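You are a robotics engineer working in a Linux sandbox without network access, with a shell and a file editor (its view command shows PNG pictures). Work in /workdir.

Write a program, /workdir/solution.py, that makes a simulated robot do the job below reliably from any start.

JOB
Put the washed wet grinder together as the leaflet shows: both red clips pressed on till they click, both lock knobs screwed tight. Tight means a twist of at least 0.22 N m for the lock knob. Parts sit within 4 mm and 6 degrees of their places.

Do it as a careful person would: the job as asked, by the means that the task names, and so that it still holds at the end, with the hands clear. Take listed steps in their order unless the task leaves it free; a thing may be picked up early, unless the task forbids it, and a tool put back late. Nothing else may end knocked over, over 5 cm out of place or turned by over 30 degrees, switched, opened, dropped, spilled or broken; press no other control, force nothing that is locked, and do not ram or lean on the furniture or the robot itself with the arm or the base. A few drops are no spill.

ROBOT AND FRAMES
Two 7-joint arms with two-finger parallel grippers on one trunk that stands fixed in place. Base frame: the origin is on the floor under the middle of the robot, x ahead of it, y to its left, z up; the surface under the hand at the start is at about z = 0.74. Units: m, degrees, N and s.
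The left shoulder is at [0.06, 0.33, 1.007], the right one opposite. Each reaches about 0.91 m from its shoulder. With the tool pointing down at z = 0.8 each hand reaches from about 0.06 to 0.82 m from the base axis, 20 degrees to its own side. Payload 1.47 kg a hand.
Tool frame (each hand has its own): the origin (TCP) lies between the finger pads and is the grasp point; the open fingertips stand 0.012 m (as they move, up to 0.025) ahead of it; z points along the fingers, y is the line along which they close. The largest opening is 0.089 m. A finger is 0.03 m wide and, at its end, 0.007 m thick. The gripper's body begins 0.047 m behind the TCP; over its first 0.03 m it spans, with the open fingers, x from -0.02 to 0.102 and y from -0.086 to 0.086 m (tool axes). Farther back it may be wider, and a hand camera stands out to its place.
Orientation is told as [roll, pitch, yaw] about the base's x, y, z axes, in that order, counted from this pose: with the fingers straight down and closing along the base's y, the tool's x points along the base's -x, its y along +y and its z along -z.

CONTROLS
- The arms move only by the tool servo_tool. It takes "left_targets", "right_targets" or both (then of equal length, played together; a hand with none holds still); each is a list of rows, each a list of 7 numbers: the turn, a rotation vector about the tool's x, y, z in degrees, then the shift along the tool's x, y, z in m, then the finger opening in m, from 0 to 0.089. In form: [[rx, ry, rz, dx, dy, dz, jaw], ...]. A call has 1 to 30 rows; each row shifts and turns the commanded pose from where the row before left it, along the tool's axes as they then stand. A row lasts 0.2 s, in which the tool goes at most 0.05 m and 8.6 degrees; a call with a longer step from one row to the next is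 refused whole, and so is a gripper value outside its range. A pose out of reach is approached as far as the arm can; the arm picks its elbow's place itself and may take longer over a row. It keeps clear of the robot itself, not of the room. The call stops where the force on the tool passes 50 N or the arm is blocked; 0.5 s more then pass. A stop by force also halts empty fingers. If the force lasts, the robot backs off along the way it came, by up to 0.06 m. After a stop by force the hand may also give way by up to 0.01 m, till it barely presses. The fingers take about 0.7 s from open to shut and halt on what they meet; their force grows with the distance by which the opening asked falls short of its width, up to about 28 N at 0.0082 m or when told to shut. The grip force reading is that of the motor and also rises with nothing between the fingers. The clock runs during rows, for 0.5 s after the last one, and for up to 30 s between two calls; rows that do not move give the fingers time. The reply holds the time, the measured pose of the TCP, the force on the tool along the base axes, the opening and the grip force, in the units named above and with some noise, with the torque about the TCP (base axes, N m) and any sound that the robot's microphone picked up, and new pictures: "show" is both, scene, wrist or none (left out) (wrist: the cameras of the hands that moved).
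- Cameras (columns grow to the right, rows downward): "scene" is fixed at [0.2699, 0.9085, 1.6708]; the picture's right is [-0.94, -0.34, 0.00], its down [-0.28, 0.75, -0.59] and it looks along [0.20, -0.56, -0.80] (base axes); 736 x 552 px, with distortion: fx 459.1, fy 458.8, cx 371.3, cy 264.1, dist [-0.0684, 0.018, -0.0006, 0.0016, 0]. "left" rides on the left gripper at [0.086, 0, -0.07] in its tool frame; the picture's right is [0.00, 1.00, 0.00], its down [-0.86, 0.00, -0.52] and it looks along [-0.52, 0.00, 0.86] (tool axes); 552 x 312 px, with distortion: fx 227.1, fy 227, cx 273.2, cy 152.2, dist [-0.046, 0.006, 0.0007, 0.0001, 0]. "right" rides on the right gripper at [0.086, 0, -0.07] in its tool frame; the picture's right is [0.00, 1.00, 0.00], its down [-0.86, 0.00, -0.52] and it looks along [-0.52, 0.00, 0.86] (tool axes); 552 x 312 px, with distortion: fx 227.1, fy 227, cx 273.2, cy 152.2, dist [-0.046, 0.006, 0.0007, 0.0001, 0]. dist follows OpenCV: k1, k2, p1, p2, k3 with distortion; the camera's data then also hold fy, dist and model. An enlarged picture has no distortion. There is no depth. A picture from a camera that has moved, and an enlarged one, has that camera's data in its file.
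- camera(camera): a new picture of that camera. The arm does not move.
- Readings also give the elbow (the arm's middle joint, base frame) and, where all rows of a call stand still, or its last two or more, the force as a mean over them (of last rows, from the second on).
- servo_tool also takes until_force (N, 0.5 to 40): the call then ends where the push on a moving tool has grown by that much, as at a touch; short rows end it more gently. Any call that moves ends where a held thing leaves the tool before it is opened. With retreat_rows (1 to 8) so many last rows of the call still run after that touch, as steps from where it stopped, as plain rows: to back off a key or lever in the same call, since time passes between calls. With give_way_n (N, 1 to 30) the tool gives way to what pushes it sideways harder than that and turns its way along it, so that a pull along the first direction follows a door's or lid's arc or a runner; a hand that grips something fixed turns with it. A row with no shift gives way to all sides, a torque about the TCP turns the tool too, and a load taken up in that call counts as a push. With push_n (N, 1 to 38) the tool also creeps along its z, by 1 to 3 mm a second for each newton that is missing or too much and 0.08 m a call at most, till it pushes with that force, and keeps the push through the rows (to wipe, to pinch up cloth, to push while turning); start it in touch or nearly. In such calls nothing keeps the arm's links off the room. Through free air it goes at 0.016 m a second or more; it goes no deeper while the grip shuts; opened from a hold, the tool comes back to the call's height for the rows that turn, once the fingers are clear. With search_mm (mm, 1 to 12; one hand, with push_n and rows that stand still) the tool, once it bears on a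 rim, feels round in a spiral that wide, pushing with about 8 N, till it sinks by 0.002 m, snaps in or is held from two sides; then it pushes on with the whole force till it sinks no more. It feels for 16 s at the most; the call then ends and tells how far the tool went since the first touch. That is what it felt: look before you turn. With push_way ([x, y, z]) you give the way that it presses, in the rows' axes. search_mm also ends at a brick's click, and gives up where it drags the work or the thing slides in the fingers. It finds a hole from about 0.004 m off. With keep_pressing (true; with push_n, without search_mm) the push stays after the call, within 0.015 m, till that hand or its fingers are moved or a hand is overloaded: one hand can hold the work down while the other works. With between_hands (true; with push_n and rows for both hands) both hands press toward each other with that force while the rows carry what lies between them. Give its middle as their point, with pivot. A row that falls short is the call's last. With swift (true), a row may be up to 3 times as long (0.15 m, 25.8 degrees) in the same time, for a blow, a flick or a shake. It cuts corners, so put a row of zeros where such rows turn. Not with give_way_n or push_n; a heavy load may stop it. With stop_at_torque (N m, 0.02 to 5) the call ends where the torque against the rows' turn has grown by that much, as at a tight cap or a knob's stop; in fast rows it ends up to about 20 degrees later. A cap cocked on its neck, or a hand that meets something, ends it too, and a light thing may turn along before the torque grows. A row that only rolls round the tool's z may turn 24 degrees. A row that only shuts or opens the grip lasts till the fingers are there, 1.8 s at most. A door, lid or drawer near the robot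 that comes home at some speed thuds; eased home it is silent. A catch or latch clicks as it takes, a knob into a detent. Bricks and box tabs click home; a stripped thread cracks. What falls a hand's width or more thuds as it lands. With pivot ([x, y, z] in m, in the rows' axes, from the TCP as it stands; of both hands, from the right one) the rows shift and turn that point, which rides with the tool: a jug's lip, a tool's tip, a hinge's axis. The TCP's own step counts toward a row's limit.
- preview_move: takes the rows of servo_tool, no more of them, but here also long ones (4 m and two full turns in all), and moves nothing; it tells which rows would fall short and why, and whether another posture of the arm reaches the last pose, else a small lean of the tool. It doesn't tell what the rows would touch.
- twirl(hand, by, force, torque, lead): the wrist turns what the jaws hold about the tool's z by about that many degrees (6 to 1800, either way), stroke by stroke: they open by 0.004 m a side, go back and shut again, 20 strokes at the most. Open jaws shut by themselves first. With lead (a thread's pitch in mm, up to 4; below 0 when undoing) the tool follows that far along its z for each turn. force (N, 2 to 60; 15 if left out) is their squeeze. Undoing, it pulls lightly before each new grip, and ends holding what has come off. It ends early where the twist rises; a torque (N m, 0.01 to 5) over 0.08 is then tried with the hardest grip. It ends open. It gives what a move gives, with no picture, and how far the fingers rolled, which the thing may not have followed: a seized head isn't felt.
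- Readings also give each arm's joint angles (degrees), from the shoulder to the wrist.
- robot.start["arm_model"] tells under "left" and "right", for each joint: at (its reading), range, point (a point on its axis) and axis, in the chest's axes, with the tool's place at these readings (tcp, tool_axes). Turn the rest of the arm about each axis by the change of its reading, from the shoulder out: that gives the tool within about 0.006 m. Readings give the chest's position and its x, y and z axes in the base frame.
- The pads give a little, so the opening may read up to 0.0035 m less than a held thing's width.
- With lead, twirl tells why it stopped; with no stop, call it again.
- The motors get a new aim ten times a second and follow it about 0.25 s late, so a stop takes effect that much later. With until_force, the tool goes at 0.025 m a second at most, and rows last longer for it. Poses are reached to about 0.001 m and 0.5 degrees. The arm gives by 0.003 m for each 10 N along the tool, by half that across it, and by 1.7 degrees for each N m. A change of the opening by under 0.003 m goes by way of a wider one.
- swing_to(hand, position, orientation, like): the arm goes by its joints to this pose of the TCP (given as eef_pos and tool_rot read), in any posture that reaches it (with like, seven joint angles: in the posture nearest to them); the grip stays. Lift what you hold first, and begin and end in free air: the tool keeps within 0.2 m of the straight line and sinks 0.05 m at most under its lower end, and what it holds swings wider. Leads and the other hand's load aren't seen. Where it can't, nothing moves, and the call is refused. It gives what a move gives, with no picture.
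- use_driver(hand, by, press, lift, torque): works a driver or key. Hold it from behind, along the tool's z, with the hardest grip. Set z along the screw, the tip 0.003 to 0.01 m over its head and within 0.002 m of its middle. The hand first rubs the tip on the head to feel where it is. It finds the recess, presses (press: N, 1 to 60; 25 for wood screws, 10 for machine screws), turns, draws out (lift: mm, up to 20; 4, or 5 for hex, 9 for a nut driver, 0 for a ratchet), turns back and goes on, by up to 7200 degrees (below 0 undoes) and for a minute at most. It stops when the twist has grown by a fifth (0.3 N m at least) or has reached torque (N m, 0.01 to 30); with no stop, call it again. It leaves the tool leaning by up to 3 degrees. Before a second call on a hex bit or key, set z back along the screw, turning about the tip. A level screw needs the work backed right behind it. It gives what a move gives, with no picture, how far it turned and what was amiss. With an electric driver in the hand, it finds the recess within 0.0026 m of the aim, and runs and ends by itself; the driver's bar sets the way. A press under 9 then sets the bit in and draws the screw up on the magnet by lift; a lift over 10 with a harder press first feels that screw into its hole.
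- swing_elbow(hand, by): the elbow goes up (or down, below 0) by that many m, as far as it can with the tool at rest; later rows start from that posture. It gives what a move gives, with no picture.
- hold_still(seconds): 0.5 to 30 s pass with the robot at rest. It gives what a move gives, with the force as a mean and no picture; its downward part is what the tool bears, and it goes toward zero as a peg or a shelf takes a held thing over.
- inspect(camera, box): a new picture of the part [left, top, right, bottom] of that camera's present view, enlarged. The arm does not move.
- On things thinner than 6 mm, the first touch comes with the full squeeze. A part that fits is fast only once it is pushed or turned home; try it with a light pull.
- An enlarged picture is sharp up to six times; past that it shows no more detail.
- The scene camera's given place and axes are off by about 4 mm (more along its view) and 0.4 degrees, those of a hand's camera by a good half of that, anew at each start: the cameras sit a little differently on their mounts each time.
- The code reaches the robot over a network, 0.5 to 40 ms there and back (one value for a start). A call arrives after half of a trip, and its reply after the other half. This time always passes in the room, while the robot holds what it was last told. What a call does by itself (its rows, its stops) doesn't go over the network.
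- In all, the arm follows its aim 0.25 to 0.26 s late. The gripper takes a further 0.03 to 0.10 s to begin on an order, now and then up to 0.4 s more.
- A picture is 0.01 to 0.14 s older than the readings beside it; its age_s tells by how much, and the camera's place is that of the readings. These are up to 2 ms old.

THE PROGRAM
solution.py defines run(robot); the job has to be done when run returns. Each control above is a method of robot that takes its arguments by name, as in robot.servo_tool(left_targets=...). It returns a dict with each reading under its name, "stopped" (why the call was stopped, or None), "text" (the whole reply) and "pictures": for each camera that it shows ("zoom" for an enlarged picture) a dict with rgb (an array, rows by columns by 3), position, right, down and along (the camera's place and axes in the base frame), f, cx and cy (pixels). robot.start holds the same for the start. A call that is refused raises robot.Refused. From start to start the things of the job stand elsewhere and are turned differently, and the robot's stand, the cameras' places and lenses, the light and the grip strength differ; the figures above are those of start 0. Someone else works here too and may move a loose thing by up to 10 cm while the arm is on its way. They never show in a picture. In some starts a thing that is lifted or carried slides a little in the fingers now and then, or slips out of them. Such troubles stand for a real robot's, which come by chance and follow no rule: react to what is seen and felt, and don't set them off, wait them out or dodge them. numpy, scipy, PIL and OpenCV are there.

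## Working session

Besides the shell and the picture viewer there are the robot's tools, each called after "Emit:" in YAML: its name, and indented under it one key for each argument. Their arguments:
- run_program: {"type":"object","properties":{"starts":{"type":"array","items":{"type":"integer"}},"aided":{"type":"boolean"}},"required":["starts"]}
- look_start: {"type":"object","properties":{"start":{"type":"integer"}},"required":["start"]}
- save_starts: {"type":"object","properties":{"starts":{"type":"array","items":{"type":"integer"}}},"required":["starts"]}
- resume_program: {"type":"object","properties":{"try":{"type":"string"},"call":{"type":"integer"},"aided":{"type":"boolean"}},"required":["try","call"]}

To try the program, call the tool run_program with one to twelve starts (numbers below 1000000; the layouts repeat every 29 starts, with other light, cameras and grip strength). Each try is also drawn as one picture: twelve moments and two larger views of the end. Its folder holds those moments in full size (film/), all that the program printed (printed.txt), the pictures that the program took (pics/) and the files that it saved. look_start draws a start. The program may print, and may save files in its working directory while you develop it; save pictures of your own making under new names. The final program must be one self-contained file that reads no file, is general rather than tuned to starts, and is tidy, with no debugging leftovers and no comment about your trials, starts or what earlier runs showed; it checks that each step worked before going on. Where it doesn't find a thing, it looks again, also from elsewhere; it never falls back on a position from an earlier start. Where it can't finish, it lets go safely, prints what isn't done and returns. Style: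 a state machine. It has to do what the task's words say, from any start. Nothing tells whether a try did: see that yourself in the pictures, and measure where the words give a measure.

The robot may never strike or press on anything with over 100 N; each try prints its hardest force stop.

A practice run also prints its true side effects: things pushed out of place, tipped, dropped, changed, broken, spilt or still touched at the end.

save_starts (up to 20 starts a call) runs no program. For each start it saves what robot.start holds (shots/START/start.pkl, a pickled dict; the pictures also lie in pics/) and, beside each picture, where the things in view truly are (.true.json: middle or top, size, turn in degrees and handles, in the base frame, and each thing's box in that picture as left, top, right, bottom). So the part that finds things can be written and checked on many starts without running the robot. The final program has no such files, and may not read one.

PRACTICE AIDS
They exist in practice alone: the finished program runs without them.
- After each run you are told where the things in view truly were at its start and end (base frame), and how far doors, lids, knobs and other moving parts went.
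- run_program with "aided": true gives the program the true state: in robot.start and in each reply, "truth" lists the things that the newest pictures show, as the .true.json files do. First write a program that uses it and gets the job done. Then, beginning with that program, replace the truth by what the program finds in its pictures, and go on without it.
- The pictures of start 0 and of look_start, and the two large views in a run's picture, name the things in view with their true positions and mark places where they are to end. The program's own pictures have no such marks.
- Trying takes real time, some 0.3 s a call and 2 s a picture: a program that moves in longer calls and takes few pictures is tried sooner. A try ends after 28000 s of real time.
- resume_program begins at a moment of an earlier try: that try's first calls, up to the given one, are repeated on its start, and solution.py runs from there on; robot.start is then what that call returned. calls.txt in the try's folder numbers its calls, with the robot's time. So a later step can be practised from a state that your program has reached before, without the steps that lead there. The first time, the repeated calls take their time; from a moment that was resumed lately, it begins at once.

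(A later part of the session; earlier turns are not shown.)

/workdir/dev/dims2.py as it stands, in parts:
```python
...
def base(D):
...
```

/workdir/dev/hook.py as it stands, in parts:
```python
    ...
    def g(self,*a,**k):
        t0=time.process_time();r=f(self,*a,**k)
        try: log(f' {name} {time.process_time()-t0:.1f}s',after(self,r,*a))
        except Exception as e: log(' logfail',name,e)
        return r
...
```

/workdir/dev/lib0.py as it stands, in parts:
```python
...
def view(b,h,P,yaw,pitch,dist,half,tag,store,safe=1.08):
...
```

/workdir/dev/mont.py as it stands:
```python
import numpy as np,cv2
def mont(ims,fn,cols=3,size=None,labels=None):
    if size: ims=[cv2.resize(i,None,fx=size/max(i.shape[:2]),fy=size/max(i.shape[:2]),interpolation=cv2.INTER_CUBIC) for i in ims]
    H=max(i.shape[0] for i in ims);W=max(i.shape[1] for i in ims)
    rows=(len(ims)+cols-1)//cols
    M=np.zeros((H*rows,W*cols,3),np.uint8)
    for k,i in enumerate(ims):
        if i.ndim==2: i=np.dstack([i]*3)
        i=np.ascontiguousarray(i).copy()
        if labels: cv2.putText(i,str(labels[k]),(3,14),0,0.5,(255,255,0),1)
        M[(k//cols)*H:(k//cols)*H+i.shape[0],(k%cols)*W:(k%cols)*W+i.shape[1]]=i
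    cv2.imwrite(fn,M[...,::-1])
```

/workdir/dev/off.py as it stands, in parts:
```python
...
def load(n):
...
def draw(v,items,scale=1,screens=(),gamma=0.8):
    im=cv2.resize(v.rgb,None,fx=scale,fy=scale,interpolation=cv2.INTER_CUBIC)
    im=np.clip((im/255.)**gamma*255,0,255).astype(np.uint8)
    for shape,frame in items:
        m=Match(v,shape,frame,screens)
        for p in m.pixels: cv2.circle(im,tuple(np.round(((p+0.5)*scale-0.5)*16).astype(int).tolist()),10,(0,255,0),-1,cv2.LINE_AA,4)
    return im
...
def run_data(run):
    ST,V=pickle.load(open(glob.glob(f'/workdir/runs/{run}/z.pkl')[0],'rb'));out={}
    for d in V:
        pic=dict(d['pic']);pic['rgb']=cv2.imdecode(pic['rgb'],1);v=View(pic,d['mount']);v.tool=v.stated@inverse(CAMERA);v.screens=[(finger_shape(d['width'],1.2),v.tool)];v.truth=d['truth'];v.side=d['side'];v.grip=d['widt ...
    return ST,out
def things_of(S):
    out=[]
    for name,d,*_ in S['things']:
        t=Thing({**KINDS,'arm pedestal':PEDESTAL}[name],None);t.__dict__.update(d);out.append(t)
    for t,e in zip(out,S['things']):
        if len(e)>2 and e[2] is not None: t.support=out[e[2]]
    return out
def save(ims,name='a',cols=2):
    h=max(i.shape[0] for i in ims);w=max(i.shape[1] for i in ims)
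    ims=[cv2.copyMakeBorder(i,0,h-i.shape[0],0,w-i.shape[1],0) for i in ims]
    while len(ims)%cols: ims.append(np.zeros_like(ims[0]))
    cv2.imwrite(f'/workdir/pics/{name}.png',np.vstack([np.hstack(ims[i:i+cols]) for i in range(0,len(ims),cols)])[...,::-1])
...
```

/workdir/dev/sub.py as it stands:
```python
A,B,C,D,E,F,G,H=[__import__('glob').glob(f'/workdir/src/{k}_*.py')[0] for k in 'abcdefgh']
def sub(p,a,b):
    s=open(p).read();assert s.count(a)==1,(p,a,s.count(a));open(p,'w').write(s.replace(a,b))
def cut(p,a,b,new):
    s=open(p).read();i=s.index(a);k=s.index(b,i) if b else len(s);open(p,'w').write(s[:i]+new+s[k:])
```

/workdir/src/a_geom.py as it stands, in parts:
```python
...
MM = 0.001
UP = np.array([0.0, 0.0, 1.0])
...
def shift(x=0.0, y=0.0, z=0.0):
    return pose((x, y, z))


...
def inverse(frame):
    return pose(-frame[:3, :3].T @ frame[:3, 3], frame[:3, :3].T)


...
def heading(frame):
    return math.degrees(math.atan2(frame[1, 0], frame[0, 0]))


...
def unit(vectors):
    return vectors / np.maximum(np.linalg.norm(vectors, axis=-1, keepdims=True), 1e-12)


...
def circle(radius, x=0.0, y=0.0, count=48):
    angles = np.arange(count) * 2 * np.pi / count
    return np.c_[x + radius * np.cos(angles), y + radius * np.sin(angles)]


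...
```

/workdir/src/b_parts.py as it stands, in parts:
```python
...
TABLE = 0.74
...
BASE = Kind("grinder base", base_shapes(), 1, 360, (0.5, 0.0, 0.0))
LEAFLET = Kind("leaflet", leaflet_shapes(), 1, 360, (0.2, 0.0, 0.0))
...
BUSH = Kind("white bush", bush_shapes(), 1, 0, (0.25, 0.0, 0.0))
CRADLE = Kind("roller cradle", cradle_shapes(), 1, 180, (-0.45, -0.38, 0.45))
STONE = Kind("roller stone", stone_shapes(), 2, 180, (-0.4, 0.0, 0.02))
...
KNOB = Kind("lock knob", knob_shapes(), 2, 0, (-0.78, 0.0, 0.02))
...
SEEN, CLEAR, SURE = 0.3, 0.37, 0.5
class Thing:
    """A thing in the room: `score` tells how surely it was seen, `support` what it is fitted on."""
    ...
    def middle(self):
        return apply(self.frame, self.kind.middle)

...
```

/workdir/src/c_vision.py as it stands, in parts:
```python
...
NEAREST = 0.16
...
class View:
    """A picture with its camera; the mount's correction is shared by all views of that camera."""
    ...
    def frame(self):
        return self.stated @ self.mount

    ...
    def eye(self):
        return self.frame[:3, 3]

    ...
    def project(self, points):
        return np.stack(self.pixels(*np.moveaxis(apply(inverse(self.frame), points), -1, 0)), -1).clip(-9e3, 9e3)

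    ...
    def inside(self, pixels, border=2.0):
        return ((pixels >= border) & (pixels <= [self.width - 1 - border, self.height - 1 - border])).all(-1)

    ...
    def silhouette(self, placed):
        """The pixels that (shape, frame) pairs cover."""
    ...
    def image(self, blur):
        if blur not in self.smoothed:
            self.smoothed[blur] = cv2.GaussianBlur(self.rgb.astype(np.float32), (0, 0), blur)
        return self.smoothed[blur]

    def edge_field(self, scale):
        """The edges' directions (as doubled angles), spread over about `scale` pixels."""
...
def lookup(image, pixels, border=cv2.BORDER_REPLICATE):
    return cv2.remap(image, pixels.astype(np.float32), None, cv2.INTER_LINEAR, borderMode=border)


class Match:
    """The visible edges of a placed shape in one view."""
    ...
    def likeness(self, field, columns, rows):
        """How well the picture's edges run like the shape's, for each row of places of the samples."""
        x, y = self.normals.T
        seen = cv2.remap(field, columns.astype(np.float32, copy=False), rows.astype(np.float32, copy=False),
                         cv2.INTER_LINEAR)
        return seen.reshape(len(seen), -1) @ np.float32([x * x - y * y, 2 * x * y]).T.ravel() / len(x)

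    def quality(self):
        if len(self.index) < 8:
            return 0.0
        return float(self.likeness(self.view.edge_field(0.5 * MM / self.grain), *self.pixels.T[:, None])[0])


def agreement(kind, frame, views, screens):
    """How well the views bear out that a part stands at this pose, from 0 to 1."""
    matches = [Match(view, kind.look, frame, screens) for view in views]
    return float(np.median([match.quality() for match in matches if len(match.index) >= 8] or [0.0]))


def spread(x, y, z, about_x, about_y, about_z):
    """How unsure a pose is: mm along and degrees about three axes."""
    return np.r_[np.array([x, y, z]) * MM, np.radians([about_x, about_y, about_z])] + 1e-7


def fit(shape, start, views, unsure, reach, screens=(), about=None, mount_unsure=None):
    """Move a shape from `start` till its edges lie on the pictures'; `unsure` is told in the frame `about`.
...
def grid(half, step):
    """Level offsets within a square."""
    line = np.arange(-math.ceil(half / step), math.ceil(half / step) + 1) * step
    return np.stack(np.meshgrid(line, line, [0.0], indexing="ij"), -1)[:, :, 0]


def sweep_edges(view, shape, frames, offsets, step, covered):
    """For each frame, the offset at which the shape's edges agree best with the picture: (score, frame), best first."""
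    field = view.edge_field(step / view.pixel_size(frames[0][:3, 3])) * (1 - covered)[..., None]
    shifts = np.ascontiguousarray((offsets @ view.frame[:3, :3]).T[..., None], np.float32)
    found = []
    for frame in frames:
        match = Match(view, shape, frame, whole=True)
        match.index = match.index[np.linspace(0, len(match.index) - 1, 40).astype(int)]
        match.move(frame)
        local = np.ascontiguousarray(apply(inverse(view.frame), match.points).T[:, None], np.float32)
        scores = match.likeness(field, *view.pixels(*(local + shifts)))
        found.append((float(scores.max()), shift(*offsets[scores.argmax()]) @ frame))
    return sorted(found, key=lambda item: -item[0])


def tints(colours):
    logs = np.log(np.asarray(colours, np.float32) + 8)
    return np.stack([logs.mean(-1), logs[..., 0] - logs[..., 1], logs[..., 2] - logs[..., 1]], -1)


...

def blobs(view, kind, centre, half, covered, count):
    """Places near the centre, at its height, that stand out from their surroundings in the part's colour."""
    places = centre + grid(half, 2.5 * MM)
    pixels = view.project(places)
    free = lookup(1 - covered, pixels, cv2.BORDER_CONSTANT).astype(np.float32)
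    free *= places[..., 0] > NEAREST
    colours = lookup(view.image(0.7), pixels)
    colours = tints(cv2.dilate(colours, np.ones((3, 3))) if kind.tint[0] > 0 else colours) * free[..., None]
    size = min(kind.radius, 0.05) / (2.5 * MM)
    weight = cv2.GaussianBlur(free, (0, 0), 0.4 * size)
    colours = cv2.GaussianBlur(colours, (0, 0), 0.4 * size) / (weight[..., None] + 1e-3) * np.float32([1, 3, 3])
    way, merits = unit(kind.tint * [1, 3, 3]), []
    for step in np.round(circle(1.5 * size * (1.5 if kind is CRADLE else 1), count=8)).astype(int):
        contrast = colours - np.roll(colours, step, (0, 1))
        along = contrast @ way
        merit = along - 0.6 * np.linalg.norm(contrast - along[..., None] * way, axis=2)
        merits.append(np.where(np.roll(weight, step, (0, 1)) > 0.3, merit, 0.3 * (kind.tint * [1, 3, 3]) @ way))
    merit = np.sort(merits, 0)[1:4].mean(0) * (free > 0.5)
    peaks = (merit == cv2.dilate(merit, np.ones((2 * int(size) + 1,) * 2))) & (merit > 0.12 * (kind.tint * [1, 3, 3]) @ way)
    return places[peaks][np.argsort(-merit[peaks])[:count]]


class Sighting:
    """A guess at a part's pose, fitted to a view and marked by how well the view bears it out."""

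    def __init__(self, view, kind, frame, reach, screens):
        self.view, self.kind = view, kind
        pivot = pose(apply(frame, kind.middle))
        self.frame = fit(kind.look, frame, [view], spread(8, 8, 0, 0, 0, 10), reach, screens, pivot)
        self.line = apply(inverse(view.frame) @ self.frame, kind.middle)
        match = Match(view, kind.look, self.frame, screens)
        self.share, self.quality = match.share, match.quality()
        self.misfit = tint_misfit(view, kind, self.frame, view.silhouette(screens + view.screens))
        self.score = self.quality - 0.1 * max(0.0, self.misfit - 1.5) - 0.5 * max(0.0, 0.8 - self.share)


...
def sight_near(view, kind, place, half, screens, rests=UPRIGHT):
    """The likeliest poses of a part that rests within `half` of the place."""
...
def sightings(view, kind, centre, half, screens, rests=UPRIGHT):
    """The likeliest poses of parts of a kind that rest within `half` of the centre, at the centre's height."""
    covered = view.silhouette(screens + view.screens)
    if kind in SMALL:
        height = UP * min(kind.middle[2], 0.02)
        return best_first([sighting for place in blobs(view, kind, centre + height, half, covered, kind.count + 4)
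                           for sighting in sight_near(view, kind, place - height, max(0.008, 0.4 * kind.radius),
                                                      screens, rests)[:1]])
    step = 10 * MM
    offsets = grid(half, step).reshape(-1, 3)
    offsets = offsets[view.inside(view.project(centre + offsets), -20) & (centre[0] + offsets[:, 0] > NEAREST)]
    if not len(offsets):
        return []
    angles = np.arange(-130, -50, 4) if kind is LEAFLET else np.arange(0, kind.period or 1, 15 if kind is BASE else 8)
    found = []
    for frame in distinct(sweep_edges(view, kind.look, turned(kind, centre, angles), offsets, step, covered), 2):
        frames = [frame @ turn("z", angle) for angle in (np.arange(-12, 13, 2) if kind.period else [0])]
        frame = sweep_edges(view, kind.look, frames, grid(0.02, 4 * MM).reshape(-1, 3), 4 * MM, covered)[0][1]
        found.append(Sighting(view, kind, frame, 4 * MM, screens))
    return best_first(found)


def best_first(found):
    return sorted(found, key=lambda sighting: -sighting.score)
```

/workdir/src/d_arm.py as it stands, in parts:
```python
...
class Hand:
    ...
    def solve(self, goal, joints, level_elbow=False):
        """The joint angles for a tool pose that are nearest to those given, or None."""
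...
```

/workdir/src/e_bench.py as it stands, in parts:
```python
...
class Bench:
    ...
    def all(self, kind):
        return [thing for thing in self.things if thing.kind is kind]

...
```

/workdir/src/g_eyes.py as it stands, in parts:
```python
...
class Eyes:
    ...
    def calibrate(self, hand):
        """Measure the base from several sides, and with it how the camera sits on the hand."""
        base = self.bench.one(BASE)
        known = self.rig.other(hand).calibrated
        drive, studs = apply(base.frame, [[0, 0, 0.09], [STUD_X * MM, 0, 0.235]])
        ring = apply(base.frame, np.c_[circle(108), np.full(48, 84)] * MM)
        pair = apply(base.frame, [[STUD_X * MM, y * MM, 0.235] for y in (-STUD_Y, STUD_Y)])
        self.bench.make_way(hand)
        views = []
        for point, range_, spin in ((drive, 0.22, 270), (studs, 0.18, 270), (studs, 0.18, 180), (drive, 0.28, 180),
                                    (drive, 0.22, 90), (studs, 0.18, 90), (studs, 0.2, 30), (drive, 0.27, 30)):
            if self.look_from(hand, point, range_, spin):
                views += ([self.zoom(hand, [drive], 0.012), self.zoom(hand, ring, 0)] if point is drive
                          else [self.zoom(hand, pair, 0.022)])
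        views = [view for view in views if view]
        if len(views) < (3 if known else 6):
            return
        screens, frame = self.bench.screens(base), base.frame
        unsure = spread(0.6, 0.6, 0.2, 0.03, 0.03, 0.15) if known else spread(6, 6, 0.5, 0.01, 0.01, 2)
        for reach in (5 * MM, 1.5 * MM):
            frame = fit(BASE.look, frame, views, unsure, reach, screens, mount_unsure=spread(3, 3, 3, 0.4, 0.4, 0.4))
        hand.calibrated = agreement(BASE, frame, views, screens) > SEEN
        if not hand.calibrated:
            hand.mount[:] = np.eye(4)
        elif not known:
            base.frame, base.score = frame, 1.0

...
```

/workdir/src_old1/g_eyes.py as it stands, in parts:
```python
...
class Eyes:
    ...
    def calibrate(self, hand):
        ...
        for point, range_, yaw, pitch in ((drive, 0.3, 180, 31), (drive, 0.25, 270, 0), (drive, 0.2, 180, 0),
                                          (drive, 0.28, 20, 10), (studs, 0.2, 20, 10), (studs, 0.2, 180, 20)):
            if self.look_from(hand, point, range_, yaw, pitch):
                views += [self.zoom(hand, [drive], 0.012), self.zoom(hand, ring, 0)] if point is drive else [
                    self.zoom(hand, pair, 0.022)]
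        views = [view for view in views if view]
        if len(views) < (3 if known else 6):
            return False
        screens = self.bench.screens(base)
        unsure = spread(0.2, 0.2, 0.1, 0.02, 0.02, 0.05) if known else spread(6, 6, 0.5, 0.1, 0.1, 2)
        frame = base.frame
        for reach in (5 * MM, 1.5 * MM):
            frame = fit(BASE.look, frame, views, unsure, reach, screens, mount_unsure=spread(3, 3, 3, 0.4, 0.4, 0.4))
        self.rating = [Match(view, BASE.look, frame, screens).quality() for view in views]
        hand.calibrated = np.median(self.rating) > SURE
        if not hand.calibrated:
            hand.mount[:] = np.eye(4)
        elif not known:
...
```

```bash
cd /workdir; for r in runs/02[23]*; do grep -E "^  [0-9]+ t" $r/log.txt | awk -v R=${r#runs/} '{match($0,/Q\[[^]]*\]/); q=substr($0,RSTART+2,RLENGTH-3); split(q,a," "); s=$4; j=a[3]<0?-a[3]:a[3]; match($0,/ p\[[^]]*\]/); line=$1" "$3" "$4" "$5 substr($0,RSTART,RLENGTH)" Q "q; if(j>80 && !bad[s]){print R; print "  ",prev2[s]; print "  ",prev[s]; print "  ",line; bad[s]=1} if(j<50&&bad[s]){bad[s]=0; print "   back",line} prev2[s]=prev[s]; prev[s]=line}'; done | head -70; python3 -c "
import pickle;s=pickle.load(open('/workdir/shots/0/start.pkl','rb'));print(s['arm_model']['left']['range'],s['arm_model']['left']['axis'],s['arm_model']['left']['point'])"
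```

```text
023_start10
   184 servo l n1 p[399.5 278.0 297.9] Q -36.1 -54.4 14.2 162.5 73.2 68.7 -9.6
   185 servo l n30 p[501.5 173.2 210.7] Q -64.8 -25.9 75.4 126.4 37.4 56.7 35.4
   186 servo l n4 p[511.9 162.1 192.9] Q -79.9 -26.7 91.7 119.0 32.1 61.2 40.9
023_start2
   441 servo l n7 p[343.5 28.8 117.8] Q 7.8 -13.5 42.4 157.1 -10.3 11.7 37.6
   442 servo l n1 p[343.6 29.0 117.8] Q 7.9 -13.5 42.3 157.1 -10.2 11.7 37.6
   444 servo l n12 p[344.4 29.2 58.6] Q -59.7 -9.4 103.8 155.6 -39.7 -0.2 62.2
   back 452 servo l n8 p[369.3 47.5 247.1] Q 17.6 -27.4 28.3 144.5 -1.4 39.9 35.2
023_start9
   268 servo l n1 p[401.4 276.8 297.3] Q -39.3 -54.3 16.2 162.1 74.6 71.4 -11.0
   269 servo l n30 p[503.2 173.5 208.8] Q -68.3 -29.7 77.3 125.5 41.3 59.6 32.3
   270 servo l n4 p[514.2 163.1 191.4] Q -81.6 -31.1 91.1 117.8 36.9 64.4 37.1
[[-175.0, 175.0], [-116.0, 118.0], [-175.0, 175.0], [-3.0, 181.0], [-175.0, 175.0], [-95.0, 178.0], [-175.0, 175.0]] [[0.0, 0.0, -1.0], [0.4166, 0.9091, 0.0], [-0.1315, 0.0603, -0.9895], [0.6474, 0.7611, -0.0397], [-0.7358, 0.6377, 0.228], [0.6549, 0.7557, 0.0], [0.0, 0.0, 1.0]] [[0.06, 0.33, 0.0], [0.06, 0.33, 0.0], [0.0985, 0.3123, 0.2899], [0.1379, 0.2784, 0.2826], [0.4054, 0.0509, 0.2799], [0.4054, 0.0509, 0.2799], [0.4628, 0.0011, 0.1829]]
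```

```bash
cd /workdir; for r in runs/02[23]*; do awk -v R=${r#runs/} '/PLAN/{k=$3" "$4} /^== /{st=$2} st=="insert"&&/shortfall/{s=$2} /^== ease/{printf "\n%s %s short %s:",R,k,s} st=="ease"&&/push_n/{printf ($0~/search_mm/)?" search":" giveway"} st=="ease"&&/measure_slide/{match($0,/ at \[[^]]*\]/); printf "%s",substr($0,RSTART+3,RLENGTH-3)} st=="ease"&&/shortfall/{printf " -> %s",$2}' $r/log.txt; done | grep -v "red clip" | cut -c1-200; echo; sed -n 1,200p runs/023_start9/log.txt | grep -E "bush|^== " | cut -c1-150
```

```text
022_start0 lock knob short 5.1: [482.5 57.7 248.4] giveway [483.1 57.1 248.2] search [483.4 58.6 242.7] -> -0.8
023_start10 black coupler short 14.2: [449.6 229.8 97.9] giveway [449.7 229.6 86.6] -> -0.2
023_start12 roller stone short 45.2: [500.2 131.8 159.2] giveway [500.3 131.9 158.3] search [500.8 128.4 114.6] -> 0.8
023_start2 lock knob short 4.9: [534.2 7.0 248.3] giveway [534.6 7.5 248.2] search [533.0 8.6 243.0] -> -0.7
023_start3 lock knob short 3.4: [584.5 56.6 248.8] giveway [584.8 56.7 248.2] search [583.1 58.0 243.0] -> -1.3
023_start4 roller stone short 43.9: [500.8 132.3 158.8] giveway [501.9 133.2 158.1] search [503.1 129.3 115.2] -> 0.1
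023_start4 green wiper short 21.8: [442.7 180.1 149.7] giveway [442.3 180.2 124.7] -> -3.2
023_start5 black coupler short 11.2: [500.5 180.9 97.3] giveway [499.4 179.6 85.2] -> -0.9
023_start6 green wiper short 22.2: [491.7 226.1 154.9] giveway [491.5 226.3 158.8] search [490.5 225.7 134.6] -> 35.6
023_start6 green wiper short 21.8: [491.5 225.9 149.7] giveway [491.8 225.0 146.7] search [490.2 227.4 133.6] -> 36.3
023_start6 green wiper short 29.5: [491.0 226.9 157.6] giveway [491.6 226.5 156.8] search [488.4 225.5 155.9] -> 28.0
023_start6 drum lid short 24.1: [551.1 227.2 214.7] giveway [551.7 227.3 214.1] search [550.8 229.6 190.6] -> 0.5
023_start6 lock arm short 2.4: [550.2 228.4 222.9] giveway [549.9 229.4 222.6] -> 0.1
023_start6 lock knob short 4.5: [583.1 56.6 249.0] giveway [582.6 57.8 243.8] -> -0.3

== survey #0 n0 real 0 cpu 2
 scan 20.3s ['lock arm', 'green wiper', 'lock knob', 'roller stone', 'white bush']
 scan 5.9s ['lock arm', 'lock knob', 'roller stone', 'white bush']
 scan 4.8s ['lock arm', 'lock knob', 'roller stone', 'white bush']
 scan 6.5s ['lock knob', 'roller stone', 'white bush']
 scan 5.2s ['lock knob', 'roller stone', 'white bush']
 scan 6.5s ['roller stone', 'white bush']
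== search #1 n51 real 323 cpu 54
 scan 8.0s ['white bush']
 scan 3.9s ['white bush']
 scan 3.0s ['white bush']
 scan 2.5s ['white bush']
 scan 2.2s ['white bush']
 scan 4.1s ['white bush']
 sight_closely 0.3s white bush 0.14 q0.14 m1.2 s1.00 [348.7 -285.6 -0.0] h-0.9 l0.0 true [220.0 252.0 0.0] h109.0 l0.0 tilt0
 scan 3.9s ['white bush']
 scan 2.5s ['white bush']
 scan 3.1s ['white bush']
 scan 3.1s ['white bush']
 scan 3.3s ['white bush']
 scan 2.6s ['white bush']
 scan 2.4s ['white bush']
 scan 2.4s ['white bush']
 scan 3.6s ['white bush']
    roller stone 0.45 [358.5 -299.3 0.0] h87.4 l0.0 true [360.0 -299.0 0.0] h-92.0 l0.0 tilt0 missing ['white bush']
== choose #2 n137 real 608 cpu 115
== calibrate #3 n137 real 608 cpu 115
```

```bash
cd /workdir; export OMP_NUM_THREADS=1 OPENBLAS_NUM_THREADS=1; cat > /tmp/a4.py <<'E'
exec(open('/workdir/dev/off.py').read())
ST,V=run_data('023_start9');things=things_of(ST['list'][2]);screens=[(t.kind.bulk,t.frame) for t in things]
P=np.array([0.22,0.252,TABLE]);ims=[]
for n,v in V.items():
    if v.lens[0] and (n<137 or 276<n<310):
        px=v.project(P+[0,0,0.006])
        if not v.inside(px,5): continue
        covered=v.silhouette(screens+v.screens)
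        along=v.frame[:3,2];centre=v.eye+along*(TABLE-v.eye[2])/along[2]
        B=blobs(v,BUSH,centre+[0,0,0.006],0.42,covered,30)
        d=np.linalg.norm((B-P)[:,:2],axis=1) if len(B) else np.array([9])
        s=sight_near(v,BUSH,P,0.008,screens)
        print(n,px.round(),'covered',covered[int(px[1]),int(px[0])],'rank',d.argmin(),d.min().round(3),len(B),[(round(x.score,2),round(x.misfit,1)) for x in s[:1]])
        im=draw(v,[]);cv2.circle(im,tuple(px.astype(int).tolist()),14,(0,255,0),1)
        for b in B[:5]: cv2.circle(im,tuple(v.project(b).astype(int).tolist()),6,(255,0,255),1)
        ims.append(im)
save(ims[:6],cols=3)
E
python /tmp/a4.py
```

```text
6 [272. 210.] covered 0 rank 1 0.033 30 [(0.75, 1.0)]
39 [ 31. 289.] covered 1 rank 5 0.4 30 []
48 [ 40. 107.] covered 0 rank 2 0.276 30 [(0.54, 0.3)]
67 [114.  22.] covered 0 rank 1 0.033 30 [(0.69, 0.8)]
75 [265. 196.] covered 0 rank 1 0.031 30 [(0.7, 0.9)]
79 [361. 241.] covered 1 rank 22 0.061 30 []
95 [ 39. 196.] covered 0 rank 1 0.026 30 [(0.58, 2.3)]
295 [317. 261.] covered 0 rank 5 0.401 30 [(0.2, 1.6)]
308 [309. 119.] covered 0 rank 1 0.005 30 [(0.75, 1.3)]
```

View /workdir/pics/a.png

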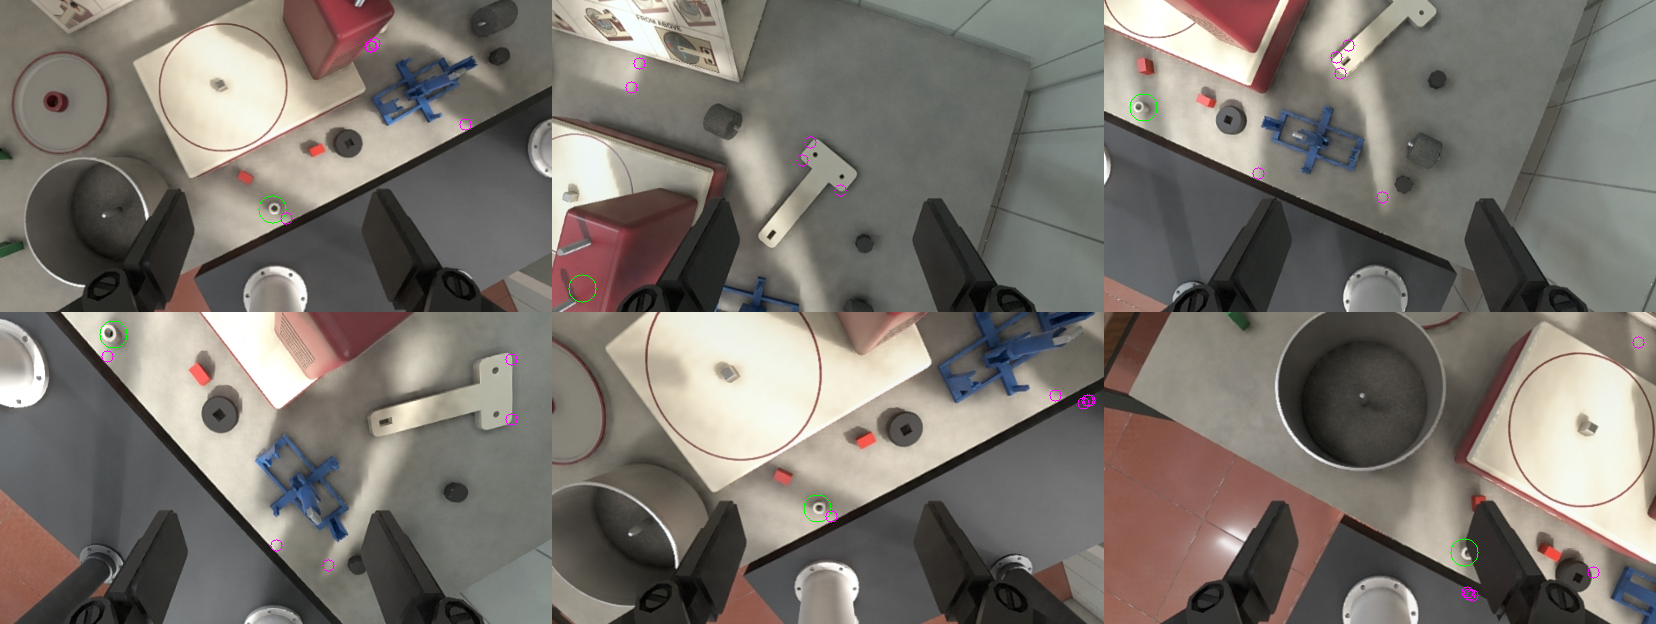

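```bash
cd /workdir; export OMP_NUM_THREADS=1 OPENBLAS_NUM_THREADS=1; rm -rf src_old2; cp -r src src_old2; cat > /tmp/e1.py <<'E'
exec(open('/workdir/dev/sub.py').read())
cut(C,'def blobs(','class Sighting','''def blobs(view, kind, centre, half, covered, count):
    """Places near the centre, at its height, that stand out from their surroundings by the part's colour or by edges."""
    places = centre + grid(half, 2.5 * MM)
    pixels = view.project(places)
    free = lookup(1 - covered, pixels, cv2.BORDER_CONSTANT).astype(np.float32)
    free *= places[..., 0] > NEAREST
    colours = lookup(view.image(0.7), pixels)
    colours = tints(cv2.dilate(colours, np.ones((3, 3))) if kind.tint[0] > 0 else colours) * np.float32([1, 3, 3])
    edges = lookup(np.linalg.norm(view.edge_field(1), axis=2), pixels)
    size = min(kind.radius, 0.05) / (2.5 * MM)
    weight = cv2.GaussianBlur(free, (0, 0), 0.4 * size)
    layers = cv2.GaussianBlur(np.dstack([colours, edges]) * free[..., None], (0, 0), 0.4 * size) / (weight[..., None] + 1e-3)
    usual = kind.tint * [1, 3, 3]
    way, by_colour, by_edges = unit(usual), [], []
    for step in np.round(circle(1.5 * size * (1.5 if kind is CRADLE else 1), count=8)).astype(int):
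        contrast, seen = layers - np.roll(layers, step, (0, 1)), np.roll(weight, step, (0, 1)) > 0.3
        along = contrast[..., :3] @ way
        merit = along - 0.6 * np.linalg.norm(contrast[..., :3] - along[..., None] * way, axis=2)
        by_colour.append(np.where(seen, merit / (usual @ way), 0.3))
        by_edges.append(np.where(seen, contrast[..., 3], 0.1))
    found = []
    for merits, wanted in ((by_colour, count), (by_edges, 3)):
        merit = np.sort(merits, 0)[1:4].mean(0) * (free > 0.5)
        peaks = (merit == cv2.dilate(merit, np.ones((2 * int(size) + 1,) * 2))) & (merit > 0.12)
        found += [place for place in places[peaks][np.argsort(-merit[peaks])[:wanted]]
                  if all(np.linalg.norm(place - other) > 0.008 for other in found)]
    return found


''')
E
python /tmp/e1.py; cat > /tmp/a5.py <<'E'
exec(open('/workdir/dev/off.py').read())
import collections
R=collections.defaultdict(list)
for n in (9,1,2,3,6,11,12):
    ST,V=run_data(f'023_start{n}');L=ST['list'];S=[s for i,s in enumerate(L) if i and L[i-1]['state']=='calibrate'][0];things=things_of(S)
    if n==9: things.append(Thing(BUSH,shift(0.22,0.252,TABLE)))
    for k,v in V.items():
        if v.lens[0] and k<S['n']:
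            along=v.frame[:3,2];centre=v.eye+along*(TABLE-v.eye[2])/along[2]
            for kind in (BUSH,STONE,KNOB):
                screens=[(t.kind.bulk,t.frame) for t in things if t.kind is not kind];covered=v.silhouette(screens+v.screens);B=None
                for t in things:
                    if t.kind is kind and Match(v,kind.look,t.frame,screens).share>0.95:
                        px=v.project(t.middle).astype(int)
                        if covered[px[1],px[0]] or np.abs(t.middle-centre)[:2].max()>0.4: continue
                        if B is None: B=np.array(blobs(v,kind,centre+[0,0,min(0.02,kind.middle[2])],0.42,covered,kind.count+4)).reshape(-1,3)
                        d=np.linalg.norm((B-t.middle)[:,:2],axis=1)
                        R[kind.name].append(int(d.argmin()) if len(d) and d.min()<max(0.011,0.5*kind.radius) else -1)
for k,a in R.items(): print(k,a)
E
python /tmp/a5.py
```

```text
white bush [-1, -1, 7, -1, 0, 0, 1, 1, 0, -1, 0, 0, -1, 0, 0, 0, 0, 0, 0, -1, 1, 0]
roller stone [-1, 1, 0, 0, 0, 0, 1, 0, 0, -1, -1, 0, -1, 0, 1, 0, 0, -1, 1, 3, 0, 2, 1, 0, 1, 1, 2, 1, 1, -1, 0, 1, 0, 1, 0, 1, 1, -1, -1]
lock knob [0, 0, 1, 0, 0, 0, 1, 0, 0, 1, 0, 1, 0, 1, -1, -1, 0, 1, 0, 0, 0, 0, 0, 0, 0, 1, 0, 0, -1, 0, 0, 1, 0, 0, -1, -1, 0, 1, 1, 0, 1, 0]
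```

```bash
cd /workdir; export OMP_NUM_THREADS=1 OPENBLAS_NUM_THREADS=1; cp src_old2/c_vision.py src/c_vision.py; cat > /tmp/e1.py <<'E'
exec(open('/workdir/dev/sub.py').read())
sub(C,'''class Sighting:''','''def outlines(view, kind, centre, half, covered, count):
    """Places near the centre where the picture's edges run like those of an upright round part."""
    tile, step = 0.05, 2 * MM
    places = centre + grid(half, 2 * tile).reshape(-1, 3)
    found = [sweep_edges(view, kind.look, [shift(*place)], grid(tile, step).reshape(-1, 3), step, covered)[0]
             for place in places[view.inside(view.project(places), -25) & (places[:, 0] > NEAREST - tile)]]
    return [frame[:3, 3] for score, frame in sorted(found, key=lambda item: -item[0])[:count] if score > 0.25]


class Sighting:''')
sub(C,'''        return best_first([sighting for place in blobs(view, kind, centre + height, half, covered, kind.count + 4)
                           for sighting in sight_near(view, kind, place - height, max(0.008, 0.4 * kind.radius),
                                                      screens, rests)[:1]])
''','''        places = list(blobs(view, kind, centre + height, half, covered, kind.count + 4) - height)
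        if not kind.period:
            places += [place for place in outlines(view, kind, centre, half, covered, kind.count + 2)
                       if all(np.linalg.norm(place - other) > 0.006 for other in places)]
        return best_first([sighting for place in places for sighting in
                           sight_near(view, kind, place, max(0.008, 0.4 * kind.radius), screens, rests)[:1]])
''')
E
python /tmp/e1.py; sed -i -e 's/for kind in (BUSH,STONE,KNOB)/for kind in (BUSH,KNOB)/' -e 's/B=np.array(blobs(v,kind,centre+\[0,0,min(0.02,kind.middle\[2\])\],0.42,covered,kind.count+4))/t0=time.time();B=np.array(outlines(v,kind,centre,0.42,covered,kind.count+2));R["t"]=round(time.time()-t0,1);B=B/' /tmp/a5.py; python /tmp/a5.py
```

```text
t 0.3
white bush [1, 0, 1, 0, 0, 0, 0, 0, 0, 0, 0, 0, 1, 0, 0, 0, 0, 0, 0, 0, 0, 0]
lock knob [0, 0, 2, 0, 0, 0, 2, 0, 0, 0, 2, 0, 1, 0, 1, 2, 1, 2, 0, 0, 0, 0, 0, 0, 0, 1, 0, 0, 0, 1, 0, 1, 0, 0, 0, 1, 0, 1, 1, 0, 0, 1]
```

```bash
cd /workdir; export OMP_NUM_THREADS=1 OPENBLAS_NUM_THREADS=1; cat > /tmp/e2.py <<'E'
exec(open('/workdir/dev/sub.py').read())
sub(C,'def sweep_edges(view, shape, frames, offsets, step, covered):','def sweep_edges(view, shape, frames, offsets, step, covered, whole=True):')
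sub(C,'''        match = Match(view, shape, frame, whole=True)
''','''        match = Match(view, shape, frame, whole=whole)
''')
sub(C,'''def tints(colours):''','''def fit_coarsely(shape, frame, views, unsure):
    """Shift the shape and the camera's mount so that they account for where each view shows the shape."""
    rows, seen = [], []
    for view in views:
        found = sweep_edges(view, shape, [frame], grid(0.021, 1.5 * MM).reshape(-1, 3), 1.5 * MM,
                            view.silhouette(view.screens), whole=False)[0][1]
        ray = view.frame[:3, 2]
        rows.append((np.eye(3) - np.outer(ray, UP) / ray[2])[:2] @ np.c_[np.eye(3)[:, :2], -view.frame[:3, :3]])
        seen.append(found[:2, 3] - frame[:2, 3])
    rows, seen = np.concatenate(rows), np.concatenate(seen)
    weight = np.ones(len(seen))
    for _ in range(8):
        prior = np.diag((MM / np.r_[unsure[:2], [4 * MM] * 3]) ** 2)
        state = np.linalg.solve(rows.T @ (rows * weight[:, None]) + prior, rows.T @ (weight * seen))
        weight = 1 / (1 + ((rows @ state - seen) / (1.5 * MM)) ** 2)
    views[0].mount[:] = views[0].mount @ shift(*state[2:])
    return shift(*state[:2]) @ frame


def tints(colours):''')
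sub(G,'''        screens, frame = self.bench.screens(base), base.frame
''','''        screens = self.bench.screens(base)
''')
sub(G,'''        for reach in (5 * MM, 1.5 * MM):
''','''        frame = fit_coarsely(BASE.look, base.frame, views, unsure)
        for reach in (3 * MM, 1.5 * MM):
''')
sub(G,"agreement(BASE, frame, views, screens) > SEEN","agreement(BASE, frame, views, screens) > SURE")
E
python /tmp/e2.py; cat > /tmp/a6.py <<'E'
exec(open('/workdir/dev/off.py').read())
for n in map(int,sys.argv[1:]):
    ST,V=run_data(f'023_start{n}');L=ST['list'];i=[i for i,s in enumerate(L) if s['state']=='calibrate'][0]
    things=things_of(L[i]);base=[t for t in things if t.kind is BASE][0];screens=[(t.kind.bulk,t.frame) for t in things if t is not base]
    frame=base.frame
    for known,side in enumerate(('left','right')):
        views=[v for k,v in V.items() if L[i]['n']<k<=L[i+1]['n'] and v.side==side];m=np.eye(4)
        for v in views: v.mount=m
        unsure = spread(0.6, 0.6, 0.2, 0.03, 0.03, 0.15) if known else spread(6, 6, 0.5, 0.01, 0.01, 2)
        f=fit_coarsely(BASE.look,frame,views,unsure);c=(m[:3,3]*1e3).round(1),(f[:2,3]*1e3).round(1)
        for reach in (3 * MM, 1.5 * MM):
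            f = fit(BASE.look, f, views, unsure, reach, screens, mount_unsure=spread(3, 3, 3, 0.4, 0.4, 0.4))
        print(n,side,'coarse',*c,'fine',(m[:3,3]*1e3).round(1),((f[:3,3]-[0,0,TABLE])*1e3).round(1),round(agreement(BASE,f,views,screens),2),'old',(L[i+1]['hands'][known]['mount'][:3,3]*1e3).round(1))
        if not known: frame=f
E
python /tmp/a6.py 1 2 3 7 & python /tmp/a6.py 12 9 10 8; wait
```

```text
1 left coarse [ 2.2 -3.6 -0. ] [450.5 230.5] fine [ 1.2 -2.6 -0.1] [450.4 230.5  -0.1] 0.8 old [0. 0. 0.]
1 right coarse [ 0.1 -0.5 -0. ] [450.4 230.5] fine [ 0.   0.5 -1.2] [450.1 230.    1.4] 0.8 old [ 0.1  0.5 -1.3]
2 left coarse [-0.1 -2.4 -0. ] [499.4 178.3] fine [ 0.  -2.3  1.2] [500.1 178.6   0.1] 0.81 old [ 0.  -2.3  1.2]
2 right coarse [-1.  -0.8 -0. ] [500.1 179.4] fine [-0.5  0.4  0.7] [500.  179.3   1.1] 0.8 old [-0.5  0.4  0.7]
3 left coarse [ 2.3 -1.1  0. ] [551.4 229.5] fine [ 2.1 -1.6 -0.3] [550.9 229.3   0.5] 0.8 old [ 1.  -0.9 -0.9]
3 right coarse [ 0.1 -2.  -0. ] [551.2 229.6] fine [-0.5 -1.5 -2.1] [550.9 229.8   1. ] 0.8 old [-0.5 -1.5 -2.2]
7 left coarse [ 3.5 -0.2  0. ] [449.2 280.5] fine [ 3.4  0.1 -1. ] [449.2 280.7  -0. ] 0.78 old [ 3.4  0.1 -1. ]
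7 right coarse [-0.6 -1.8  0. ] [449.4 280.8] fine [-0.6 -0.7  1.5] [449.4 280.2   1.1] 0.77 old [-0.6 -0.7  1.5]
12 left coarse [ 2.9 -1.2 -0. ] [499.  180.3] fine [ 2.7 -1.1  7. ] [498.8 180.    0. ] 0.79 old [ 2.7 -1.1  7. ]
12 right coarse [ 3.8  0.8 -0. ] [499.2 179.7] fine [ 3.5  1.2 -6.7] [499.2 179.8   1.5] 0.8 old [ 3.5  1.2 -6.6]
9 left coarse [-2.6  1.7 -0. ] [450.6 228.9] fine [-2.3  1.   0.5] [450.3 229.1   0.1] 0.81 old [-2.3  0.9  0.6]
9 right coarse [-0.  -3.3  0. ] [450.4 229.7] fine [-0.5 -2.   4.1] [450.  229.7   2.3] 0.8 old [-0.5 -2.   4.1]
10 left coarse [-0.5  0.3  0. ] [449.9 229.1] fine [-0.8 -0.  -1. ] [449.5 229.3  -0.1] 0.82 old [-0.8 -0.  -1. ]
10 right coarse [-3.4 -2.3  0. ] [449.7 229.9] fine [-4.2 -1.4  0. ] [450.  229.5   1.9] 0.79 old [-4.2 -1.4  0. ]
8 left coarse [ 1.4 -2.  -0. ] [599.4 280.5] fine [ 0.5 -2.5 -1.8] [599.1 280.6  -0.1] 0.79 old [ 0.5 -2.5 -1.8]
8 right coarse [-0.7 -0.3 -0. ] [599.5 280.7] fine [-1.6 -0.   0. ] [599.1 280.3   1.2] 0.78 old [-1.6 -0.  -0. ]
```

```bash
cd /workdir; export OMP_NUM_THREADS=1 OPENBLAS_NUM_THREADS=1; cat > /tmp/e3.py <<'E'
exec(open('/workdir/dev/sub.py').read())
sub(C,'-view.frame[:3, :3]])','-view.frame[:3, :2]])')
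sub(C,'np.r_[unsure[:2], [4 * MM] * 3]','np.r_[unsure[:2], 4 * MM, 4 * MM]')
sub(C,'''    def quality(self):
        if len(self.index) < 8:
            return 0.0
        return float(self.likeness(self.view.edge_field(0.5 * MM / self.grain), *self.pixels.T[:, None])[0])
''','''    def quality(self, blur=0.5 * MM):
        if len(self.index) < 8:
            return 0.0
        return float(self.likeness(self.view.edge_field(blur / self.grain), *self.pixels.T[:, None])[0])
''')
sub(C,'''def spread(''','''def evidence(kind, frame, views, screens, blur=0.5 * MM):
    """Like agreement, but a pose that accounts for more edges counts for more."""
    matches = [Match(view, kind.look, frame, screens) for view in views]
    return sum(len(match.index) * (match.quality(blur) - 0.25) for match in matches)


def spread(''')
E
python /tmp/e3.py; cat > /tmp/a7.py <<'E'
exec(open('/workdir/dev/off.py').read())
for n in map(int,sys.argv[1:]):
    ST,V=run_data(f'023_start{n}');L=ST['list']
    sc=View(pickle.load(open(f'/workdir/shots/{n}/start.pkl','rb'))['pictures']['scene'],np.eye(4))
    T=[t for t in load(n)[1] if t.kind is LEAFLET][0].frame
    def err(f): return (np.round((inverse(T)@f)[:2,3]*1e3).tolist(),round(heading(inverse(T)@f),1))
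    G=[g.frame for g in sightings(sc, LEAFLET, np.array([0.7, 0.15, TABLE]), 0.4, [])];out=[err(G[0])];views=[]
    cur=G[:1];t0=time.time()
    for k,v in V.items():
        if v.lens[0] and k<=L[1]['n']:
            views.append(v)
            cands=cur+[g.frame for g in sightings(v,LEAFLET,np.r_[cur[0][:2,3],TABLE],0.2,[])]
            F=[fit(LEAFLET.look,c,views,spread(8,8,0,0,0,2),0.012) for c in cands]
            E=[evidence(LEAFLET,f,views+[sc],[],4*MM) for f in F];cur=[F[int(np.argmax(E))]]
            out.append((err(cur[0]),round(max(E)),int(np.argmax(E))))
    print(n,out,round(agreement(LEAFLET,cur[0],views,[]),2),round(time.time()-t0))
E
python /tmp/a7.py 1 2 3 7 5 6 > /tmp/o1 & python /tmp/a7.py 12 9 10 8 4 11; wait; cat /tmp/o1
```

```text
12 [([8.0, 1.0], 0.2), (([8.0, 1.0], 0.2), 80, 0), (([8.0, 5.0], 0.6), 83, 0), (([-1.0, 0.0], 0.5), 77, 0), (([-0.0, 1.0], 0.5), 118, 0), (([-2.0, -1.0], 0.8), 145, 0), (([-3.0, -2.0], 0.7), 142, 0)] 0.7 2
9 [([-4.0, -8.0], -0.1), (([4.0, 1.0], -0.6), -5, 0), (([1.0, 4.0], -0.2), 22, 0), (([1.0, 4.0], -0.0), 71, 1), (([1.0, 4.0], -0.2), 112, 0), (([2.0, 4.0], -0.3), 138, 0), (([2.0, 4.0], -0.3), 138, 0)] 0.77 3
10 [([-2.0, 6.0], 0.3), (([2.0, 2.0], -0.2), 45, 0), (([0.0, -1.0], -1.1), 56, 0), (([-1.0, 0.0], -0.2), 135, 1), (([-0.0, 2.0], -0.4), 189, 0), (([-0.0, 2.0], -0.3), 229, 0), (([-0.0, 2.0], -0.3), 229, 0)] 0.81 3
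8 [([8.0, 4.0], -0.2), (([8.0, 4.0], -0.2), 105, 0), (([8.0, 7.0], 1.2), 77, 0), (([6.0, 5.0], 0.2), 109, 0), (([6.0, 5.0], 0.6), 116, 0), (([5.0, 3.0], 1.5), 121, 0), (([5.0, 1.0], 2.0), 126, 0)] 0.51 2
4 [([-3.0, 9.0], 0.2), (([-3.0, 9.0], 0.2), 114, 0), (([2.0, 6.0], 0.6), 96, 0), (([0.0, 2.0], 0.5), 122, 0), (([0.0, 2.0], 0.7), 171, 0), (([-0.0, 2.0], 0.6), 209, 0), (([-0.0, 2.0], 0.6), 209, 0)] 0.73 2
11 [([26.0, 7.0], 0.7), (([25.0, 2.0], -2.8), 31, 0), (([1.0, -3.0], -3.2), 16, 1), (([-2.0, -0.0], -1.0), 59, 0), (([-2.0, 1.0], -0.2), 111, 0), (([-2.0, 1.0], -0.2), 163, 0), (([-2.0, 1.0], -0.2), 163, 0)] 0.75 2
1 [([-11.0, 7.0], 0.1), (([-4.0, -0.0], 0.1), 35, 0), (([-4.0, -5.0], 0.3), 34, 0), (([-3.0, -4.0], 0.3), 65, 0), (([3.0, 5.0], 0.9), 134, 1), (([1.0, 4.0], 1.0), 178, 0), (([-0.0, 3.0], 1.0), 177, 0)] 0.56 2
2 [([12.0, 12.0], -0.5), (([12.0, 12.0], -0.5), 115, 0), (([6.0, 11.0], -0.5), 93, 0), (([5.0, 7.0], 0.4), 140, 0), (([1.0, -0.0], -0.0), 144, 0), (([1.0, -0.0], -0.0), 192, 0), (([1.0, -0.0], -0.0), 192, 0)] 0.85 2
3 [([1.0, 5.0], 0.4), (([1.0, 5.0], 0.4), 35, 0), (([1.0, -0.0], 0.2), 36, 0), (([-1.0, -0.0], 0.3), 73, 1), (([0.0, 2.0], 0.9), 117, 1), (([0.0, 1.0], 0.6), 134, 0), (([-0.0, 1.0], 0.6), 134, 0)] 0.79 2
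7 [([65.0, 17.0], 2.5), (([64.0, 12.0], 3.0), -5, 0), (([-5.0, -5.0], -1.9), 8, 1), (([-7.0, -2.0], -0.3), 67, 0), (([-5.0, 2.0], -0.4), 130, 0), (([-4.0, 2.0], -0.4), 173, 0), (([-4.0, 2.0], -0.4), 173, 0)] 0.71 3
5 [([29.0, 40.0], 0.3), (([29.0, 40.0], 0.3), 84, 0), (([-2.0, -0.0], 0.1), 86, 1), (([-2.0, 0.0], 0.3), 138, 0), (([-2.0, 0.0], 0.1), 186, 0), (([-2.0, 0.0], 0.2), 221, 0), (([-2.0, 0.0], 0.2), 221, 0)] 0.83 2
6 [([14.0, -9.0], -0.7), (([12.0, -12.0], -0.3), 84, 0), (([4.0, -20.0], -2.3), 15, 0), (([3.0, -11.0], -0.6), 66, 0), (([6.0, -3.0], 0.6), 102, 0), (([5.0, -1.0], 0.8), 109, 0), (([-2.0, 2.0], -0.3), 133, 0)] 0.76 2
```

```bash
cd /workdir; for r in runs/023_start{2,3,4,5,6,7,8,11}; do awk '/PLAN/{p=($0~/lock knob/ && $0!~/RELAY/)} p&&/left at|measure_fitted/' $r/log.txt | sed -e 's/.*off/off/' -e 's/ measure_fitted [0-9.]*s//' | tr '\n' ' ' | sed 's/off/\n/g'; done | cut -c1-150; grep -h twirl runs/023_start4/log.txt | sed -e 's/ T\[[^]]*\]//' -e 's/ Q\[[^]]*\]//' | cut -c1-330 | head -4; grep -h "measure_fitted" runs/023*/log.txt | awk '{print $3}' | sort | head -12 | tr '\n' ' '
```

```text
 [-0.4 0.1 -1.7][0.2 0.7 0.0]  [0.67] [467.1 7.7 236.3] h-0.4 l0.7 true [467.0 8.0 235.0] h74.0 l0.0 tilt0 
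 [-0.8 1.6 -1.2][2.0 1.1 0.0]  [0.62] [532.6 8.4 235.2] h0.6 l1.6 true [533.0 8.0 235.0] h-36.0 l0.0 tilt0 
 [0.2 -1.5 -1.3][-0.8 -0.3 0.0]  [0.62] [517.7 57.2 236.5] h-0.5 l0.6 true [517.0 58.0 235.0] h0.0 l0.0 tilt0 
 [-0.2 -0.8 1.1][0.9 1.8 0.0]  [0.63] [583.7 57.2 236.7] h0.3 l0.8 true [583.0 58.0 235.0] h-26.0 l0.0 tilt0 
 [0.6 -1.7 -1.4][0.4 0.3 0.0]  [0.56] [533.5 6.4 237.9] h0.4 l1.1 true [533.0 8.0 235.0] h-43.0 l0.0 tilt0  [0.47] [533.5 7.3 237.3] h-0.0 l0.3 true [
 [0.0 -0.6 -0.1][0.2 0.9 0.0]  [0.54] [468.1 7.0 237.9] h0.6 l0.7 true [467.0 8.0 235.0] h61.0 l0.0 tilt0 
 [-1.1 0.8 -0.5][1.4 0.7 0.0]  [0.63] [532.7 8.9 235.9] h1.2 l1.0 true [533.0 8.0 235.0] h56.0 l0.0 tilt0 
 [-0.0 0.0 1.1][0.6 0.4 0.0]  [0.65] [467.3 8.4 236.5] h-0.2 l0.5 true [467.0 8.0 235.0] h-73.0 l0.0 tilt0 
 [-0.1 0.4 -0.7][1.2 0.3 0.0]  [0.55] [516.5 57.8 236.1] h15.3 l0.9 true [517.0 58.0 235.0] h-89.0 l0.0 tilt0 
 [-0.8 0.8 0.0][0.9 1.2 0.0]  [0.65] [582.3 57.3 236.3] h0.0 l0.9 true [583.0 58.0 235.0] h151.0 l0.0 tilt0 
 [0.3 1.8 2.1][0.5 0.2 0.0]  [0.55] [481.9 109.0 235.1] h0.4 l0.6 true [483.0 108.0 235.0] h94.0 l0.0 tilt0 
 [-0.4 0.1 -0.3][0.9 0.8 0.0]  [0.64] [416.1 108.5 235.9] h-0.3 l0.4 true [417.0 108.0 235.0] h72.0 l0.0 tilt0 
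 [-0.3 2.3 0.0][-0.1 0.4 -0.0]  [0.58] [565.9 108.9 234.8] h-0.0 l1.3 true [567.0 108.0 235.0] h-116.0 l0.0 tilt0 
 [2.0 2.6 2.2][-1.0 -0.4 0.0]  [0.51] [631.4 108.9 235.4] h-0.8 l0.3 true [633.0 108.0 235.0] h-61.0 l0.0 tilt0 
 [-1.0 -0.3 -1.0][0.7 -0.1 -0.0]  [0.6] [532.2 58.1 235.7] h-0.0 l0.3 true [533.0 58.0 235.0] h-88.0 l0.0 tilt0 
 [-0.3 0.8 -1.1][0.5 0.7 0.0]  [0.68] [467.0 58.0 236.4] h-0.3 l0.3 true [467.0 58.0 235.0] h-159.0 l0.0 tilt0 
  641 t963 twirl r n0 {'by': 1800, 'force': 15, 'torque': 0.31, 'lead': 1.25} p[533.3 7.2 268.6] F[0.3 0.0 0.7] w48.4 g0 fingers rolled: 950.0 | strokes: 6
  642 t1023 twirl r n0 {'by': 1800, 'force': 15, 'torque': 0.31, 'lead': 1.25} p[533.7 7.7 265.8] F[0.4 -0.7 -0.3] w45.8 g0 fingers rolled: 900.0 | strokes: 6
  643 t1060 twirl r n0 {'by': 1800, 'force': 15, 'torque': 0.31, 'lead': 1.25} p[534.3 5.7 264.3] F[-0.5 0.3 0.3] w45.8 g0 fingers rolled: 325.0 | strokes: 4 | stopped: the twist at the wrist rose to the torque asked for
  680 t1163 twirl r n0 {'by': 1800, 'force': 15, 'torque': 0.31, 'lead': 1.25} p[467.2 8.1 268.5] F[0.3 0.2 0.6] w45.5 g0 fingers rolled: 940.0 | strokes: 6
[0.32] [0.47] [0.51] [0.54] [0.55] [0.55] [0.56] [0.58] [0.59] [0.62] [0.62] [0.62] 
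```

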